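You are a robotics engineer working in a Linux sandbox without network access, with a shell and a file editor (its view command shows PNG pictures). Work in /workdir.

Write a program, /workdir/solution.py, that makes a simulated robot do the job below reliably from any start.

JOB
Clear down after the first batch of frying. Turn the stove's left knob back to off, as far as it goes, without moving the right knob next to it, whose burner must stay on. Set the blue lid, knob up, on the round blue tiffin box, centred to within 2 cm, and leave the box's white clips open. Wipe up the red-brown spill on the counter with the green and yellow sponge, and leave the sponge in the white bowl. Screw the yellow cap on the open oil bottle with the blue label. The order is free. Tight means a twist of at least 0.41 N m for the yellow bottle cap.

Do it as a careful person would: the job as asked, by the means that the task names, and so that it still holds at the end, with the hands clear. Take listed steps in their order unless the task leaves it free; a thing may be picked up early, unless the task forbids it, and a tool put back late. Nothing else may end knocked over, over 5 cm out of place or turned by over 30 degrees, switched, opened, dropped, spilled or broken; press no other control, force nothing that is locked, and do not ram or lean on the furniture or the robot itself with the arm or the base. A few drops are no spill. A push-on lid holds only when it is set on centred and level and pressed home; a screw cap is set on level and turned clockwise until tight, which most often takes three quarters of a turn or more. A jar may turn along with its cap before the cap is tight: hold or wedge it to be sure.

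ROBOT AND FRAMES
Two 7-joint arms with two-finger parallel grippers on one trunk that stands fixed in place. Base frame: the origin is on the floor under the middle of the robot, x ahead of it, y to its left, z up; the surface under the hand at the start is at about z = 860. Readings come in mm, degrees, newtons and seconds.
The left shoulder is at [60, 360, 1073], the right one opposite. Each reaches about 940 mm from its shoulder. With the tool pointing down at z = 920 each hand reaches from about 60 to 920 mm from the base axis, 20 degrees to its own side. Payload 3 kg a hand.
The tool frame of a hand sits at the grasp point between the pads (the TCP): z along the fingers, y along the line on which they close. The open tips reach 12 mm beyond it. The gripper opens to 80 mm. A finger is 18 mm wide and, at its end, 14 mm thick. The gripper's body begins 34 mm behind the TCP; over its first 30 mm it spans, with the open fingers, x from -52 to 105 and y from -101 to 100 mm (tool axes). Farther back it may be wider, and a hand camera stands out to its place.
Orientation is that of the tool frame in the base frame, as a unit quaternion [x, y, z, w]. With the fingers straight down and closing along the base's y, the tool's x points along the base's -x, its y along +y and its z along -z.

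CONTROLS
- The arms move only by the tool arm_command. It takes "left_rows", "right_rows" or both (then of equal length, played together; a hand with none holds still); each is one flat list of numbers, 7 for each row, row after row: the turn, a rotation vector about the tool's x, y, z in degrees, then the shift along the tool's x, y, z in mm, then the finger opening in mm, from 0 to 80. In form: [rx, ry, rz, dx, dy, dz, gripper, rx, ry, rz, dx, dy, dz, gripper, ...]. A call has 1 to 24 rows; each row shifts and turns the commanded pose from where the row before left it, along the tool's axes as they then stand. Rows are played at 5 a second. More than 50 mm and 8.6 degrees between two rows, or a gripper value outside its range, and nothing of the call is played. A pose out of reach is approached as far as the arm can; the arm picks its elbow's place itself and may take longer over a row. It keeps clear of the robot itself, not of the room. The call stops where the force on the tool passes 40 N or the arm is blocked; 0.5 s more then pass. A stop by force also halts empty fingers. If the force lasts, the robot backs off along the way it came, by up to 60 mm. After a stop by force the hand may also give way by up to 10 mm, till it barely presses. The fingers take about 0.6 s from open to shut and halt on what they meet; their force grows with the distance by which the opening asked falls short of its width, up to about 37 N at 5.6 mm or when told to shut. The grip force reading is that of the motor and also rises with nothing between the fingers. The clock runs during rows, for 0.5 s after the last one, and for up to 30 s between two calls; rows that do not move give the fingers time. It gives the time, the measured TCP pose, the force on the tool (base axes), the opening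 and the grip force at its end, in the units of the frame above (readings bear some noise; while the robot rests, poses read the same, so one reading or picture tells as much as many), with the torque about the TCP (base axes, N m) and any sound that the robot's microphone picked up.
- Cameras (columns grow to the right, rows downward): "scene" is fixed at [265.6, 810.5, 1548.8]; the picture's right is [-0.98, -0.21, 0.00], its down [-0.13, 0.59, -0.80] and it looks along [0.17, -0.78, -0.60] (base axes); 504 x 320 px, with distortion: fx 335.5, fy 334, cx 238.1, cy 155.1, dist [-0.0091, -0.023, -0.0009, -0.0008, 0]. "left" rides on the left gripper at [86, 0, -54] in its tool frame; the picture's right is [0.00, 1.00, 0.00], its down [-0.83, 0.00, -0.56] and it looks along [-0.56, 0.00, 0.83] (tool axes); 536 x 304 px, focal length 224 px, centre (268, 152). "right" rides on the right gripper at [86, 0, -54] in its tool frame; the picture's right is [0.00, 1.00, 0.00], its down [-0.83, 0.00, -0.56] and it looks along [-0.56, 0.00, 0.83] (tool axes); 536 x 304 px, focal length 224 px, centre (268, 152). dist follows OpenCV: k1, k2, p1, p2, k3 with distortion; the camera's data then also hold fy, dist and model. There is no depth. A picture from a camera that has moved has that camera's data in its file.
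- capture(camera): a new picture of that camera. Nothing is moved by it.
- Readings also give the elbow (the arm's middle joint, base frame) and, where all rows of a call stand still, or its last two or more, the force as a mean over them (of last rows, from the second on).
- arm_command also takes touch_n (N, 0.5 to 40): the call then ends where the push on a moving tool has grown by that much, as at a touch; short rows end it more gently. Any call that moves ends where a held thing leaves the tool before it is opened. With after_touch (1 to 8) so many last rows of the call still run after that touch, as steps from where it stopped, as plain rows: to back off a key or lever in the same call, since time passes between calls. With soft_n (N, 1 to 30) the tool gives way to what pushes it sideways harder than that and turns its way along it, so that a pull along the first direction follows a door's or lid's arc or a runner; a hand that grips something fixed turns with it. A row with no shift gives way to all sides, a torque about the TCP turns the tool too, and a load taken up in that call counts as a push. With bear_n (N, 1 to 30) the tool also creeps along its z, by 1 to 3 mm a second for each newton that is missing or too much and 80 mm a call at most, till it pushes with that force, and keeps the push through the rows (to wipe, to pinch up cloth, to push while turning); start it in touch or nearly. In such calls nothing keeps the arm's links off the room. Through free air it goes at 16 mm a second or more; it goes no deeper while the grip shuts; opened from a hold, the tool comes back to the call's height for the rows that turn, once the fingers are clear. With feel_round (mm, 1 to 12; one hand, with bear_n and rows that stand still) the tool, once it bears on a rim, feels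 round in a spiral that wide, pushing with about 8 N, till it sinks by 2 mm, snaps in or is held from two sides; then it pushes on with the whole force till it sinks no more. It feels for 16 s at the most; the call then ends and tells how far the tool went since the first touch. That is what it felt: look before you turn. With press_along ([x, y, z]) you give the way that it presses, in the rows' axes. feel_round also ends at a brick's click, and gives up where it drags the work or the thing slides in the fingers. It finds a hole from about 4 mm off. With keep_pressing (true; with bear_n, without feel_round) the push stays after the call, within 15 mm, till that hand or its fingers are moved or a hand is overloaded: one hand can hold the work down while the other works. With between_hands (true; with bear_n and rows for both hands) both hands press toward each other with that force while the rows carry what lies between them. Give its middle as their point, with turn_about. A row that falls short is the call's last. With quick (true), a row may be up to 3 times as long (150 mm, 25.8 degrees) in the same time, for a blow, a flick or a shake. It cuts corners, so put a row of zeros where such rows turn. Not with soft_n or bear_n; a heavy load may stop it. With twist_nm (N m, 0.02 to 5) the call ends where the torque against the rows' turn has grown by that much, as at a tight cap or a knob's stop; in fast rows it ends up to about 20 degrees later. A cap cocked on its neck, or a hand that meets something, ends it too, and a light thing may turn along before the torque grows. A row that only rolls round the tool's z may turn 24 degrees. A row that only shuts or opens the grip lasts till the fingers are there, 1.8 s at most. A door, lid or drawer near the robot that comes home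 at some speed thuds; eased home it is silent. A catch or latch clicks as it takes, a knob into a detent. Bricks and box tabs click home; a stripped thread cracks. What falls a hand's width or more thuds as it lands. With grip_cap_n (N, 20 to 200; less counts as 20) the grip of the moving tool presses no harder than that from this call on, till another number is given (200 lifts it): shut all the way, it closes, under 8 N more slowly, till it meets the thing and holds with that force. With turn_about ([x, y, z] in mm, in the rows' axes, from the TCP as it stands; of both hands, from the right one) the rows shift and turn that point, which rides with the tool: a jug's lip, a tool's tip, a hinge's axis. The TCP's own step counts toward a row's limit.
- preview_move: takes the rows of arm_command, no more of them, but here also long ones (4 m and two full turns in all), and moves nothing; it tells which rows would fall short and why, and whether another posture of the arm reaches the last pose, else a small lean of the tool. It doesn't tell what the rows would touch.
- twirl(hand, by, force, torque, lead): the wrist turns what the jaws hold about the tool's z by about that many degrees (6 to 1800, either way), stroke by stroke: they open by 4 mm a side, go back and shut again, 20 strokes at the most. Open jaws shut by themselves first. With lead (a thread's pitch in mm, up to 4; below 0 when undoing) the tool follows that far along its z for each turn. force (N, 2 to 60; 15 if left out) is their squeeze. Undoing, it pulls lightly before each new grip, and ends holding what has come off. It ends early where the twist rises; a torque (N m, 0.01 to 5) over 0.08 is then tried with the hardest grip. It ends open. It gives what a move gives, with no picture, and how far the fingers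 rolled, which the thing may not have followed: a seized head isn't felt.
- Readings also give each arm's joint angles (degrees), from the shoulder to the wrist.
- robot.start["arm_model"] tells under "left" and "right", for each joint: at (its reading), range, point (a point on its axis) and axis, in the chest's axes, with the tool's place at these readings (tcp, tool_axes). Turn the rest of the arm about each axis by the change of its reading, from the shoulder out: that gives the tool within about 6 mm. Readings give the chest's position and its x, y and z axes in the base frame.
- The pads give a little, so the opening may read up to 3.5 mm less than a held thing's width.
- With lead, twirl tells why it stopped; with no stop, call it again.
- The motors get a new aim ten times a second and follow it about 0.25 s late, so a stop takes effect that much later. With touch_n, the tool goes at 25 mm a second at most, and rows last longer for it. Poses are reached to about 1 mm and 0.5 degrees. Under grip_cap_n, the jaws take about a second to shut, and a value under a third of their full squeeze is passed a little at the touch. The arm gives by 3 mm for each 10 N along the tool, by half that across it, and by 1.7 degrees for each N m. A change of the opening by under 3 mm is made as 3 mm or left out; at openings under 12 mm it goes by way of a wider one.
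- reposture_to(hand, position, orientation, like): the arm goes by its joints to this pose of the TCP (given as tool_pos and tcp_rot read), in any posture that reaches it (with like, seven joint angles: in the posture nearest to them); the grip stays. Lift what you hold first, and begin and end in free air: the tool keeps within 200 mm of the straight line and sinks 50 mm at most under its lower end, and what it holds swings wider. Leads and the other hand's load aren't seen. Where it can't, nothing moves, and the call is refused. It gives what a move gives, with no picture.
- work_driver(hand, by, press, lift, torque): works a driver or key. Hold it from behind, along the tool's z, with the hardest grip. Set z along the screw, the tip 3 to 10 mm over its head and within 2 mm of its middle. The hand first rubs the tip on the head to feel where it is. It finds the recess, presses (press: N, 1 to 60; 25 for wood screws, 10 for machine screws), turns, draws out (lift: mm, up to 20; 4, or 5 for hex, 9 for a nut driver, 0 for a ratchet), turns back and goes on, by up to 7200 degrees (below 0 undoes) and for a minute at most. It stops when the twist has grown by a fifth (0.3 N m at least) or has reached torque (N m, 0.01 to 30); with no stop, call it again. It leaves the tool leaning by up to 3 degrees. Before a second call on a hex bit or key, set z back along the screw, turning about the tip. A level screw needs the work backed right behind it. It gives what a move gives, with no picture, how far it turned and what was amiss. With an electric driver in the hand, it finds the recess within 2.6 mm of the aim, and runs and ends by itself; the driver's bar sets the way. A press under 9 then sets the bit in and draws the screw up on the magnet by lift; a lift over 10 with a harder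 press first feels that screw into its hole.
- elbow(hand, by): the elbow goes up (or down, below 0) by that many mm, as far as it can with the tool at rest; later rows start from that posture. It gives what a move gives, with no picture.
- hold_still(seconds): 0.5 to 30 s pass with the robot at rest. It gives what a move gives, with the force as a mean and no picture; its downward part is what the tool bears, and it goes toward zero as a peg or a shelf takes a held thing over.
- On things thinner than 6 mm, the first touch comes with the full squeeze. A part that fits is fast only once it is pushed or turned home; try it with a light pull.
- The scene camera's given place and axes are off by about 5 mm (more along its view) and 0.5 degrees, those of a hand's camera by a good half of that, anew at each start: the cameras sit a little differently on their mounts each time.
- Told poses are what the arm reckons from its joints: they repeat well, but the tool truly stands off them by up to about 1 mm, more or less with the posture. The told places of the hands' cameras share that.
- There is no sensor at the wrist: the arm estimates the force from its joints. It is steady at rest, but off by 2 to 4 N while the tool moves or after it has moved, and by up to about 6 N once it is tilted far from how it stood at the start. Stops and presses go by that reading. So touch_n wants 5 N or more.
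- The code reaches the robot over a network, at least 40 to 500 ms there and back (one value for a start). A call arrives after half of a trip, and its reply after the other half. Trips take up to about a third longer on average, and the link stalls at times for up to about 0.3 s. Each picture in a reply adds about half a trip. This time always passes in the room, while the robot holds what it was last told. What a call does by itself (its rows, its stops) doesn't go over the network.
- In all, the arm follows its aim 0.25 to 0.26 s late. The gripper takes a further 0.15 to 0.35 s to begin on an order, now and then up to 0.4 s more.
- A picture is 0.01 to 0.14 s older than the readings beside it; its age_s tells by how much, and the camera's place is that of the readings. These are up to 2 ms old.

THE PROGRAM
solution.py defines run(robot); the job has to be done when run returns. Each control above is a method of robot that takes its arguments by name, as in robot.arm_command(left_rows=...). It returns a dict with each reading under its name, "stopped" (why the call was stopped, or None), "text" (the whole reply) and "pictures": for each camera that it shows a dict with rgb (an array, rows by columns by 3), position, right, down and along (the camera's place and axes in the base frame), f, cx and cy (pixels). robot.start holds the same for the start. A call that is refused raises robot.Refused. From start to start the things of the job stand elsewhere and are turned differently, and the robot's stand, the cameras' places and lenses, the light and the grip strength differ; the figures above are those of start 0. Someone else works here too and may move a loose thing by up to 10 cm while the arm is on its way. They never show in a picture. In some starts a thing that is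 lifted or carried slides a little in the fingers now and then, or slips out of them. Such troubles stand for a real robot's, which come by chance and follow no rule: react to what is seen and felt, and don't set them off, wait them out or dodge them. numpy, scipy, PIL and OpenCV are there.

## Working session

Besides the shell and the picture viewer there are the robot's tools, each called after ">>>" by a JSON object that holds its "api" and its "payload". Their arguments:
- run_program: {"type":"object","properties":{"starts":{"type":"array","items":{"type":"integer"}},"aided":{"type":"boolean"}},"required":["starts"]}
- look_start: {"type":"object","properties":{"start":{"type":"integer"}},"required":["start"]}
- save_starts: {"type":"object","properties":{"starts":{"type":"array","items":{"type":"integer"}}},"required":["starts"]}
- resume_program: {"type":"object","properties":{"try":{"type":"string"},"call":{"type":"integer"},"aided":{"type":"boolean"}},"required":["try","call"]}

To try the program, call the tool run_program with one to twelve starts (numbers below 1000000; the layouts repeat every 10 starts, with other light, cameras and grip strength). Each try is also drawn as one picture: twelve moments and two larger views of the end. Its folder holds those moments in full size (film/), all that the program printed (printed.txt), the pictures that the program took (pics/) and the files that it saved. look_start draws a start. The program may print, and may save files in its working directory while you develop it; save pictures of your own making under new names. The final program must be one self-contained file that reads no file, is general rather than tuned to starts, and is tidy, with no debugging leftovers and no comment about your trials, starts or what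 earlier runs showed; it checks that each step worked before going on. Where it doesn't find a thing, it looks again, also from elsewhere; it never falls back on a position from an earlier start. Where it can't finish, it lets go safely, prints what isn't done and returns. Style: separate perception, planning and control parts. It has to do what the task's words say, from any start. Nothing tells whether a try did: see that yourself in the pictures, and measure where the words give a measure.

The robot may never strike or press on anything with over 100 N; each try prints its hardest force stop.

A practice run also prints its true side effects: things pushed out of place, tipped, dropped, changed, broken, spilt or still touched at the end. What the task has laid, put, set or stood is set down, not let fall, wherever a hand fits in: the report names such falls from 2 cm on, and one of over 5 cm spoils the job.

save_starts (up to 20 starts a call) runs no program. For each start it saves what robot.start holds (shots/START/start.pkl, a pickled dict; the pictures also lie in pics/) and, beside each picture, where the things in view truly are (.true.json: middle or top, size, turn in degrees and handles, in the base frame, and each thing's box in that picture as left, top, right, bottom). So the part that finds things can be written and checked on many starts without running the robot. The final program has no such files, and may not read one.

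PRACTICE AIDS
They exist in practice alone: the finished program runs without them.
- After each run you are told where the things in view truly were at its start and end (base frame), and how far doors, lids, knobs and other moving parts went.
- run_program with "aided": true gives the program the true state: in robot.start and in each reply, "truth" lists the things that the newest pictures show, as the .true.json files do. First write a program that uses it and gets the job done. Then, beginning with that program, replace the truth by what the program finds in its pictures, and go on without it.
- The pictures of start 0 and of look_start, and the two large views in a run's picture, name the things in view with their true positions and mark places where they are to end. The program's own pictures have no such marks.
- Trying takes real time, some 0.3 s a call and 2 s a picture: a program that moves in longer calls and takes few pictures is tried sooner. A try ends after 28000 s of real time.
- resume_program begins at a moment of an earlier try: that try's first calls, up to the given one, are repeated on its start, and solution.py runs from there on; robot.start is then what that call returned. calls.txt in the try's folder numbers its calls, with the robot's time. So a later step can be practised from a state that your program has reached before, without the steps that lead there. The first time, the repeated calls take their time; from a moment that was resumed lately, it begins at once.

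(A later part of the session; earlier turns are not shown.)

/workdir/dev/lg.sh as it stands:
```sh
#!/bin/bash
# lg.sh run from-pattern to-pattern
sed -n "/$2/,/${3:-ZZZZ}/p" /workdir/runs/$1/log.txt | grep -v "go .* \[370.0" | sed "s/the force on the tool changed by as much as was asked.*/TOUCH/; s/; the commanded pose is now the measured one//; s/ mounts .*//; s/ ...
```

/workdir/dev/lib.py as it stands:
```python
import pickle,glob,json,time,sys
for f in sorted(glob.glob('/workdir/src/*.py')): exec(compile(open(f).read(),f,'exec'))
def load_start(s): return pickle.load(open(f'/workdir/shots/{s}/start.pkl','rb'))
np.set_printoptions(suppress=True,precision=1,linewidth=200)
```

View /workdir/start0/pics/000_scene.png

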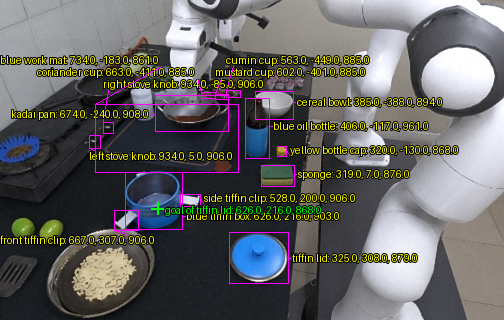

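```bash
cd /workdir && ls runs | tail -20; ls runs/018_start0 runs/018_start0/film; cat dev/fake.py; cat dev/t7.py; W=220 dev/lg.sh 018_start0 "= set the lid"
```

```text
002_start7
003_start0
004_start0
005_start2
006_start6
007_start6
008_start4
009_start0
010_start0
011_start2
012_start2
013_start2
014_start2
015_start2
017_start3
018_start0
018_start1
018_start12
018_start6
runs/018_start0:
calls.txt
film
film.png
log.txt
pics
printed.txt
shots.pkl
solution.py

runs/018_start0/film:
00_0s.png
01_31s.png
02_56s.png
03_73s.png
04_97s.png
05_124s.png
06_158s.png
07_201s.png
08_249s.png
09_294s.png
10_412s.png
11_488s.png
exec(open('/workdir/dev/data.py').read())
LAY={0:(0,(325,308),(626,216),(319,7),(406,-117),(385,-388)),1:(50,(320,211),(570,243),(318,76),(314,-173),(396,-414)),2:(100,(455,273),(762,283),(387,59),(436,-71),(345,-338)),3:(100,(386,390),(730,315),(362,72),(412,-147),(410,-331)),4:(0,(349,285),(568,132),(275,72),(454,-218),(397,-372)),5:(50,(309,357),(668,266),(365,98),(314,-169),(400,-380)),6:(100,(314,291),(515,253),(320,96),(475,-112),(380,-330)),7:(100,(385,274),(599,272),(311,110),(358,-104),(318,-315)),8:(100,(401,318),(658,301),(306,165),(400,-71),(380,-330)),9:(100,(441,279),(428,489),(364,93),(451,-49),(330,-183))}
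class FA:
    def __init__(s,h): s.hand=h; s.model=ArmModel(load_start(0),h); s.load=None; s.joints=s.model.rest; s.pose=s.model.tool; s.parked=None
    park=Arm.park
def world(l):
    off,lid,box,sp,bo,bw=LAY[l]; sc=Scene(860.); yaw=0
    for f in glob.glob(f'shots/*{l}/pics/*.true.json'):
        T=truth_thing('sponge',json.load(open(f))['things'])
        if T: yaw=T.yaw
    for n,p in (('lid',lid),('box',box),('sponge',sp),('bottle',bo),('bowl',bw),('cap',(320,-130+off))): sc.note(Thing(n,at(p,860),yaw if n=='sponge' else 0.))
    sc.clutter_room=WORKSPACE.room(WORKSPACE.near(np.array([685,-240+off]),95)); sc.bare_room=sc.clutter_room
    sc.knob=np.array([944,5+off,906.]); sc.spill=np.array([498,-21.+off]); return sc
def desc(p):
    if not p: return 'None'
    R=p.poses[-1].R; return 'm%.0f yaw%.0f tilt%.0f J3=%.0f J4=%.0f J7=%.0f'%(p.merit,wrap(bearing(R[:,1])-90),np.degrees(np.arccos(-R[2,2])),*p.joints[-1][[2,3,6]])
def grab(a,sc,n,p):
    a.pose=backed(p.poses[-1],45); a.joints=p.joints[-1]; a.load=held_as(sc.things.pop(n),p.poses[-1])
def arrive(a,P,p,i=0):
    w=P.carry(a,p.poses[0],p.joints[0]) if a.load else p.poses; a.pose=p.poses[i]; a.joints=p.joints[i]; return 'z%.0f'%w[0].p[2]
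def drop(a,sc,p):
    q=p.poses[-1]; n=a.load.name; sc.things[n]=Thing(n,q.p+q.R@a.load.offset,bearing(q.R[:,0])); a.load=None; return sc.things[n].p[:2].round()
def rest(a,P): a.load=None; a.other.parked=None if a.other.parked is None or a.other.pose.p[2]<1200 else a.other.parked; arrive(a,P,P.lookout(a)); a.park()
def fetch(a,P,n,upright=True):
    sc=P.scene; T=sc.things
    h=a.other if a.other.load else P.helper(a,T[n],upright)
    if h:
        if not h.load: g=P.grasp(h,T[n],False); print('via',h.hand,desc(g),end=' '); grab(h,sc,n,g)
        b=P.put_aside(h,a); print('aside',round(b.merit),arrive(h,P,b),drop(h,sc,b),end=' '); rest(h,P)
    g=P.grasp(a,T[n],upright); print(a.hand,n,desc(g),end=' | '); grab(a,sc,n,g)
L,R=FA('left'),FA('right'); L.other,R.other=R,L
if __name__=='__main__':
  for l in map(int,sys.argv[1:] or range(10)):
    t=time.time(); sc=world(l); P=Planner(sc); T=sc.things; rest(L,P); rest(R,P)
    print(f'L{l} cal',len(P.views_round(L,T['lid'])),len(P.views_round(R,T['bowl'])),'| knob',desc((k:=P.knob(L,sc.knob))[0]),k[1])
    st=sc.spill+np.array([heading(a)*(27,38) for a in range(0,360,30)])
    print('  wipe R',desc(P.wipe(R,st)),end=' | '); fetch(L,P,'sponge')
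    w=P.wipe(L,st); print('wipe',desc(w),arrive(L,P,w)); print(end='  ')
    fetch(R,P,'sponge'); b=P.put_in_bowl(R,T['bowl']); print('bowl',desc(b),arrive(R,P,b)); rest(R,P); print(end='  ')
    fetch(R,P,'cap'); w=P.stand_by(R); arrive(R,P,w); R.park(); h=P.hold_bottle(L,T['bottle']); arrive(L,P,h,-1); L.park(); print('hold',desc(h),'| screw',desc(P.put(R,T['bottle'].p+202*Z,('bottle',),40))); rest(R,P); rest(L,P); print(end='  ')
    fetch(L,P,'lid',False); b=P.put(L,T['box'].p+81*Z,('box',),110,True); print('->',desc(b),b and arrive(L,P,b),'%.0fs'%(time.time()-t))
exec(open('/workdir/dev/data.py').read())
def views_of(run):
    out=[]
    for sh in pickle.load(open(sorted(glob.glob(f'runs/{run}*/shots.pkl'))[0],'rb')):
        v=View(sh['pic'],sh['mount']); v.open=sh['open'].astype(np.float32); v.sh=sh; out.append(v)
    return out
if __name__=='__main__':
    V=views_of(sys.argv[1]); ims=[]
    for i in map(int,sys.argv[2:]):
        v=V[i]; F=[find([v],n,860.) for n in SHAPES]
        im=draw(v,[f.thing for f in F if f]); cv2.putText(im,str(i),(3,14),0,0.5,(255,255,0),1); ims.append(im)
    montage(ims,3)
===== set the lid on the box after call 171
172 t353 repos r n0  [370,-310.4,1291.1] gap 60.0 0.0 F [1,0,-0] q [7,-32,0,115,1,108,8] 
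173 t355 l n7  [406,-11.4,973.2] gap 79.9 0.0 F [-2,1,3] q [27,5,1,148,114,73,23] 
174 t357 l n4  [406.1,-11,1126.8] gap 79.9 0.1 F [-2,-1,1] q [27,-16,3,148,108,64,45] 
175 t360 repos l n0  [370,310.7,1290.7] gap 79.9 0.1 F [1,-2,-0] q [8,-32,0,115,1,108,8] 
176 shot 47 left
177 shot 48 right
   note lid [326.4,307.3,861.1] 0 err [1.4,-0.7,1.1]
   note box [625.9,211.5,861.1] 0 err [-0.1,-4.5,1.1]
   note bottle [406.2,-119.1,861.1] 0 err [-0.8,-0.1,1.1]
   note sponge [390.7,-394.3,861.1] 90 err [5.7,-7.3,-22.9]
   note bowl [384.2,-389.5,861.1] 0 err [-0.8,-1.5,1.1]
   go left merit 18 [327.8,307.3,894.4] yaw 0 tilt 20 [8,-33,0,140,2,93,7]
178 t368 repos l n0  [355.3,306.9,1126] gap 79.9 0.0 F [1,-0,2] q [8,-33,0,140,2,93,8] 
179 shot 49 left
   note lid [326.7,307.6,861.1] 0 err [1.7,-0.4,1.1]
180 t370 l n7  [355.6,307.3,969.5] gap 60.0 0.0 F [1,1,1] q [8,-23,0,156,3,66,6] 
181 shot 50 left
   note lid [325.5,307.4,861.1] 0 err [0.5,-0.6,1.1]
182 t372 l n3  [337.6,307.5,923.7] gap 60.0 0.0 F [2,-0,2] q [8,-20,0,162,3,58,6] 
183 t374 l n8 {'touch_n': 10} [327.3,306.9,893.8] gap 60.0 0.0 F [0,1,1] q [9,-17,0,165,4,52,6] 
184 t376 l n1 {'grip_cap_n': 200} [327.4,307,893.9] gap 28.3 37.0 F [0,1,1] q [9,-17,0,165,4,52,6] 
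185 t377 l n4  [342.1,307.1,936.2] gap 28.3 36.4 F [0,-2,-0] q [8,-21,0,160,3,60,6] 
   go left merit 27 [627.2,212.9,974.9] yaw 50 tilt 20 [8,11,0,95,17,84,55]
186 t382 l n22  [626.6,212.5,1125] gap 28.3 36.6 F [-1,1,-1] q [6,11,2,95,16,84,56] 
187 shot 51 left
188 t384 l n2  [626.4,212.5,1084.2] gap 28.3 36.7 F [-1,1,-0] q [6,12,3,100,16,78,54] 
189 t385 l n1  [627.6,212.8,1085.1] gap 28.3 36.7 F [-0,2,-0] q [6,12,2,99,16,79,54] 
190 shot 52 left
191 t386 l n2  [627.2,212.5,1125.8] gap 28.3 36.9 F [0,1,-0] q [6,11,2,95,16,84,56] 
   go left merit 28 [400,330,1166.1] yaw 50 tilt 20 [-7,-30,2,133,15,91,43]
192 t389 l n14  [400.1,330.6,1165.7] gap 28.3 36.8 F [1,2,-2] q [0,-30,-3,133,13,91,46] 
193 shot 53 left
194 shot 54 right
   note box [625.9,211.4,861.1] 0 err [-0.1,-4.6,1.1]
   note bottle [405.9,-120.9,861.1] 0 err [-1.1,-1.9,1.1]
   note cap [711.3,-476.9,861.1] 0 err [304.3,-357.9,-187.9]
   note sponge [390.5,-394.4,861.1] 90 err [5.5,-7.4,-22.9]
   note bowl [384.2,-389.4,861.1] 0 err [-0.8,-1.4,1.1]
   note box [625.9,211.4,861.1] 0 err [-0.1,-4.6,1.1]
   go left merit 28 [627.1,212.9,974.9] yaw 50 tilt 20 [11,11,-3,95,17,84,55]
195 t394 l n14  [626.9,212.9,1125.6] gap 28.3 37.0 F [-1,2,-1] q [5,11,3,95,16,84,56] 
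196 shot 55 left
197 t396 l n2  [627.1,212.8,1084.6] gap 28.3 36.8 F [-1,1,1] q [5,12,3,100,16,78,54] 
198 shot 56 left
199 t397 l n2  [626.9,212.8,1125.8] gap 28.3 36.6 F [-1,2,-2] q [5,11,3,95,16,84,56] 
   go left merit 28 [400,330,1166.1] yaw 50 tilt 20 [-8,-30,3,133,15,92,43]
200 t401 l n14  [400.2,330.2,1165.7] gap 28.3 36.1 F [0,1,-4] q [0,-30,-2,133,13,91,46] 
201 shot 57 left
202 shot 58 right
   note box [625.9,211.6,861.1] 0 err [-0.1,-4.4,1.1]
   note bottle [405.8,-120.8,861.1] 0 err [-1.2,-1.8,1.1]
   note sponge [390.6,-394.4,861.1] 91 err [5.6,-7.4,-22.9]
   note bowl [384.2,-389.5,861.1] 0 err [-0.8,-1.5,1.1]
   note box [625.9,211.6,861.1] 0 err [-0.1,-4.4,1.1]
   go left merit 28 [627.3,212.9,974.9] yaw 50 tilt 20 [11,11,-2,95,17,85,55]
203 t405 l n14  [628.1,212.9,1125.6] gap 28.3 36.2 F [1,1,-1] q [5,11,4,94,16,84,56] 
204 shot 59 left
205 t406 l n2  [628.4,213,1084.2] gap 28.3 36.7 F [-2,1,1] q [5,12,4,99,16,79,54] 
206 t407 l n1  [627.2,213,1085.1] gap 28.3 36.9 F [-1,2,-0] q [5,12,4,99,16,79,54] 
207 shot 60 left
208 t409 l n2  [626.9,212.7,1125.5] gap 28.3 37.1 F [1,1,-2] q [5,11,4,94,16,85,56] 
   go left merit 28 [400,330,1166.1] yaw 50 tilt 20 [-8,-30,4,133,15,92,43]
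209 t412 l n14  [399.6,330.1,1167] gap 28.3 36.8 F [-1,2,-1] q [0,-30,-2,133,13,91,46] 
210 shot 61 left
211 shot 62 right
   note box [625.9,211.3,861.1] 0 err [-0.1,-4.7,1.1]
   note bottle [405.9,-120.9,861.1] 0 err [-1.1,-1.9,1.1]
   note sponge [390.6,-394.3,861.1] 91 err [5.6,-7.3,-22.9]
   note bowl [384.3,-389.4,861.1] 0 err [-0.7,-1.4,1.1]
   note box [625.9,211.3,861.1] 0 err [-0.1,-4.7,1.1]
   go left merit 28 [627.6,212.6,974.9] yaw 50 tilt 21 [10,11,-2,94,17,85,55]
212 t417 l n14  [626.6,212.4,1125.6] gap 28.3 36.6 F [1,2,-0] q [4,11,4,94,16,85,56] 
213 shot 63 left
214 t419 l n2  [627.2,212.5,1084.9] gap 28.3 36.9 F [-1,2,1] q [4,12,4,99,16,79,55] 
215 shot 64 left
216 t420 l n2  [626.5,212.3,1125.5] gap 28.3 37.3 F [-1,1,-2] q [4,11,4,94,16,85,56] 
   go left merit 28 [400,330,1166.1] yaw 50 tilt 21 [-9,-30,4,133,15,92,43]
217 t423 l n14  [399.2,330.3,1165.7] gap 28.3 37.4 F [1,-1,-2] q [-1,-30,-2,133,13,91,46] 
218 shot 65 left
219 shot 66 right
   note box [625.9,211.3,861.1] 0 err [-0.1,-4.7,1.1]
   note bottle [406,-121.1,861.1] 0 err [-1,-2.1,1.1]
   note cap [711.3,-477.4,861.1] 0 err [304.3,-358.4,-187.9]
   note sponge [390.6,-394.2,861.1] 91 err [5.6,-7.2,-22.9]
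   note bowl [384.1,-389.5,861.1] 0 err [-0.9,-1.5,1.1]
   note box [625.9,211.3,861.1] 0 err [-0.1,-4.7,1.1]
   go left merit 28 [627.6,212.6,974.9] yaw 50 tilt 21 [10,11,-2,94,17,85,55]
220 t428 l n14  [626.5,212.8,1125] gap 28.3 36.6 F [-1,1,-1] q [5,11,3,94,16,85,56] 
221 shot 67 left
222 t430 l n2  [626.7,212.8,1084.5] gap 28.3 36.9 F [1,1,-0] q [5,12,3,99,16,80,55] 
223 t431 l n1  [627.5,213.1,1085.2] gap 28.3 36.3 F [-0,0,-1] q [5,12,3,98,16,80,55] 
224 shot 68 left
225 t432 l n2  [627.8,212.9,1126.2] gap 28.3 36.8 F [1,1,-4] q [5,12,3,94,16,85,56] 
   go left merit 28 [400,330,1166.1] yaw 50 tilt 21 [-7,-30,3,132,15,92,44]
226 t435 l n14  [399.9,330.6,1166.2] gap 28.3 37.1 F [1,-0,0] q [0,-30,-2,133,13,92,46] 
227 shot 69 left
228 shot 70 right
   note box [626,211.5,861.1] 0 err [0,-4.5,1.1]
   note bottle [405.9,-120.9,861.1] 0 err [-1.1,-1.9,1.1]
   note sponge [390.6,-394.4,861.1] 91 err [5.6,-7.4,-22.9]
   note bowl [384.3,-389.5,861.1] 0 err [-0.7,-1.5,1.1]
   note box [626,211.5,861.1] 0 err [0,-4.5,1.1]
TROUBLE the box could not be closed in on
229 t438 r n1 {'grip_cap_n': 200.0} [370.1,-310.3,1290.9] gap 79.9 0.0 F [0,-0,-1] q [7,-32,0,115,1,108,8] 
   go left merit 28 [394.9,296.3,893.9] yaw 50 tilt 21 [6,-15,-2,156,19,53,41]
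230 t442 l n17  [394.6,296.8,933.9] gap 28.3 37.3 F [1,2,-1] q [3,-15,0,156,20,54,40] 
231 t443 l n2  [394.7,296.8,908] gap 28.3 35.9 F [0,1,0] q [3,-11,0,157,22,49,38] 
232 t446 l n16 {'touch_n': 6.0} [394.6,296.5,894.9] gap 28.3 36.6 F [0,1,0] q [4,-9,0,157,22,47,37] stopped in row 12 (left hand): TOUCH
233 t447 l n1 {'grip_cap_n': 200.0} [394.8,296.4,894.9] gap 60.5 0.0 F [0,1,0] q [4,-9,0,157,23,47,37] 
234 t449 l n4  [409.5,312.5,950.3] gap 60.5 0.0 F [1,1,-2] q [1,-15,0,153,18,57,39] 
235 t450 l n5  [408.4,312,1125.5] gap 60.5 0.0 F [-2,2,-1] q [0,-28,-1,137,14,85,47] 
236 t452 repos l n0  [369.6,310.2,1291.3] gap 60.5 0.1 F [2,2,-1] q [7,-32,0,115,1,108,8] 
===== set the lid on the box after call 236
237 shot 71 left
238 shot 72 right
   note lid [393.6,295.8,861.1] 0 err [1.6,-0.2,1.1]
   note box [626,211.3,861.1] 0 err [-0,-4.7,1.1]
   note bottle [406.6,-118.3,861.1] 0 err [-0.4,0.7,1.1]
   note sponge [390.6,-394.5,861.1] 91 err [5.6,-7.5,-22.9]
   note bowl [384.2,-389.6,861.1] 0 err [-0.8,-1.6,1.1]
   go left merit 28 [393.6,295.8,893.1] yaw 0 tilt 0 [10,-39,0,147,0,72,10]
239 t456 repos l n0  [393.9,295.7,1126.6] gap 60.5 0.1 F [2,-0,2] q [10,-39,0,147,0,72,10] 
240 shot 73 left
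   note lid [393.1,295.6,861.1] 0 err [1.1,-0.4,1.1]
241 t458 l n7  [392.3,295.5,972.1] gap 60.5 0.1 F [1,0,1] q [10,-29,1,163,0,45,10] 
242 t459 l n1  [393.5,295.8,973.6] gap 60.5 0.0 F [-0,-0,1] q [9,-29,1,163,0,45,10] 
243 shot 74 left
   note lid [392.9,295.4,861.1] 0 err [0.9,-0.6,1.1]
244 t460 l n3  [393.1,295.1,924.7] gap 60.5 0.1 F [2,-1,0] q [9,-21,1,165,0,35,10] 
245 t463 l n8 {'touch_n': 10} [394.1,295.3,894] gap 60.5 0.1 F [0,1,2] q [9,-15,1,166,0,28,10] 
246 t464 l n1 {'grip_cap_n': 200} [394.2,295.3,894.2] gap 28.3 36.5 F [1,1,0] q [9,-15,1,166,1,28,10] 
247 t466 l n4  [393.7,295.5,938.7] gap 28.3 36.5 F [-1,-0,-2] q [9,-23,1,165,1,38,10] 
   go left merit 27 [627,212.2,975.2] yaw 40 tilt 0 [13,4,1,104,0,70,54]
248 t470 l n19  [627.5,213.3,1127] gap 28.3 36.4 F [1,0,-2] q [7,4,7,104,0,70,54] 
249 shot 75 left
   note box [625.4,214.3,861.1] 0 err [-0.6,-1.7,1.1]
250 t472 l n2  [626.6,216.3,1086] gap 28.3 36.6 F [0,3,1] q [6,5,7,109,0,65,54] 
251 t473 l n1  [626.7,214.7,1086.2] gap 28.3 36.5 F [0,2,2] q [7,5,7,108,-1,65,55] 
252 shot 76 left
   note box [625.6,214,861.1] 0 err [-0.4,-2,1.1]
253 shot 77 left
   check_load True [1.3,0,33.1] -> [1.6,-0,33] err [-0.6,-1.2,2.2]
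254 t475 l n7  [627.5,215,989.9] gap 28.3 36.8 F [1,3,2] q [7,11,7,116,-2,52,55] 
255 t476 l n1  [627.2,215,989.1] gap 28.3 36.9 F [1,3,0] q [7,11,7,116,-1,52,54] 
256 t479 l n16 {'touch_n': 6.0} [626.7,214.7,975.1] gap 28.3 36.4 F [-1,1,1] q [7,12,7,117,-1,50,55] stopped in row 13 (left hand): TOUCH
257 t480 l n1 {'grip_cap_n': 200.0} [626.7,214.7,975.1] gap 60.5 0.1 F [-1,1,1] q [7,12,7,117,-1,50,55] 
258 t482 l n4  [626.5,215.3,1034.6] gap 60.5 0.1 F [-0,0,-2] q [7,8,7,113,0,58,54] 
259 t483 l n2  [626.8,215.4,1084.9] gap 60.5 0.0 F [-0,1,-1] q [7,5,7,109,0,64,54] 
260 shot 78 left
   note lid [626.4,214.1,942.1] 0 err [0.4,-0.9,1.1]
261 t484 r n1 {'grip_cap_n': 200.0} [370,-310.3,1290.9] gap 79.9 0.0 F [-0,-1,-0] q [7,-32,0,115,1,108,8] 
262 t485 l n1 {'grip_cap_n': 200.0} [626.8,215.4,1085] gap 79.9 0.0 F [-0,1,-1] q [7,5,7,109,0,64,54] 
263 t486 l n2  [626.3,215.6,1126.3] gap 79.9 0.1 F [1,1,0] q [7,4,7,104,0,70,54] 
264 t488 repos l n0  [369.7,310,1291.2] gap 79.9 0.1 F [3,-0,-1] q [8,-32,0,115,1,108,8] 
```

```bash
cd /workdir && python dev/t7.py 018_start0 50 51 52 53 74 75 76 77 78 && cat dev/data.py | head -60
```

```text
exec(open('/workdir/dev/lib.py').read())
NAMES={'lid':'tiffin lid','box':'blue tiffin box','bottle':'blue oil bottle','cap':'yellow bottle cap','sponge':'sponge','bowl':'cereal bowl'}
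def truth_thing(name,truth):
    for t in truth or []:
        if t['name']==NAMES[name] and 'centre' in t:
            c=np.array(t['centre'])
            if name=='sponge':
                k=np.array(t['corners'])[:,:2]; e,f=k[1]-k[0],k[2]-k[1]
                return Thing(name,at(c,c[2]-16),bearing(e if np.linalg.norm(e)>np.linalg.norm(f) else f))
            return Thing(name,at(c,t['foot_top_z'][0]),0.)
def fingers(pose,gap):
    one=np.array([[x,gap/2+y,z] for x in(-10,10) for y,z in((0,13),(15,13),(0,-12),(30,-34),(5,-34))])
    return [c@pose.R.T+pose.p for c in (one,one*[1,-1,1])]
def shot_view(sh,mount=np.zeros(6)):
    st,h=sh['state'],sh['cam']; pose=Pose(np.array(st[h+'_tool_pos']),Rotation.from_quat(st[h+'_tcp_rot']).as_matrix())
    return View(sh['pic'],mount,fingers(pose,st[h+'_finger_gap']))
def draw(view,things,col=(255,0,255),s=1):
    im=cv2.resize((255*(view.rgb/255.)**.75).astype(np.uint8),None,fx=s,fy=s,interpolation=cv2.INTER_CUBIC)
    e=cv2.resize(view.open,None,fx=s,fy=s); im[(e<.5)&ndimage.binary_dilation(e>.5)]=(255,0,0)
    for t in things:
        for u in view.project(set_out(outline(view,t),t)): 
            u=((u+.5)*s-.5).round().astype(int)
            if 0<=u[0]<im.shape[1] and 0<=u[1]<im.shape[0]: im[u[1]:u[1]+2,u[0]:u[0]+2]=col
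    return im
def montage(ims,cols,out='dev/a.png'):
    ims=list(ims)
    while len(ims)%cols: ims.append(ims[0]*0)
    cv2.imwrite(out,np.vstack([np.hstack(ims[i:i+cols]) for i in range(0,len(ims),cols)])[:,:,::-1])
```

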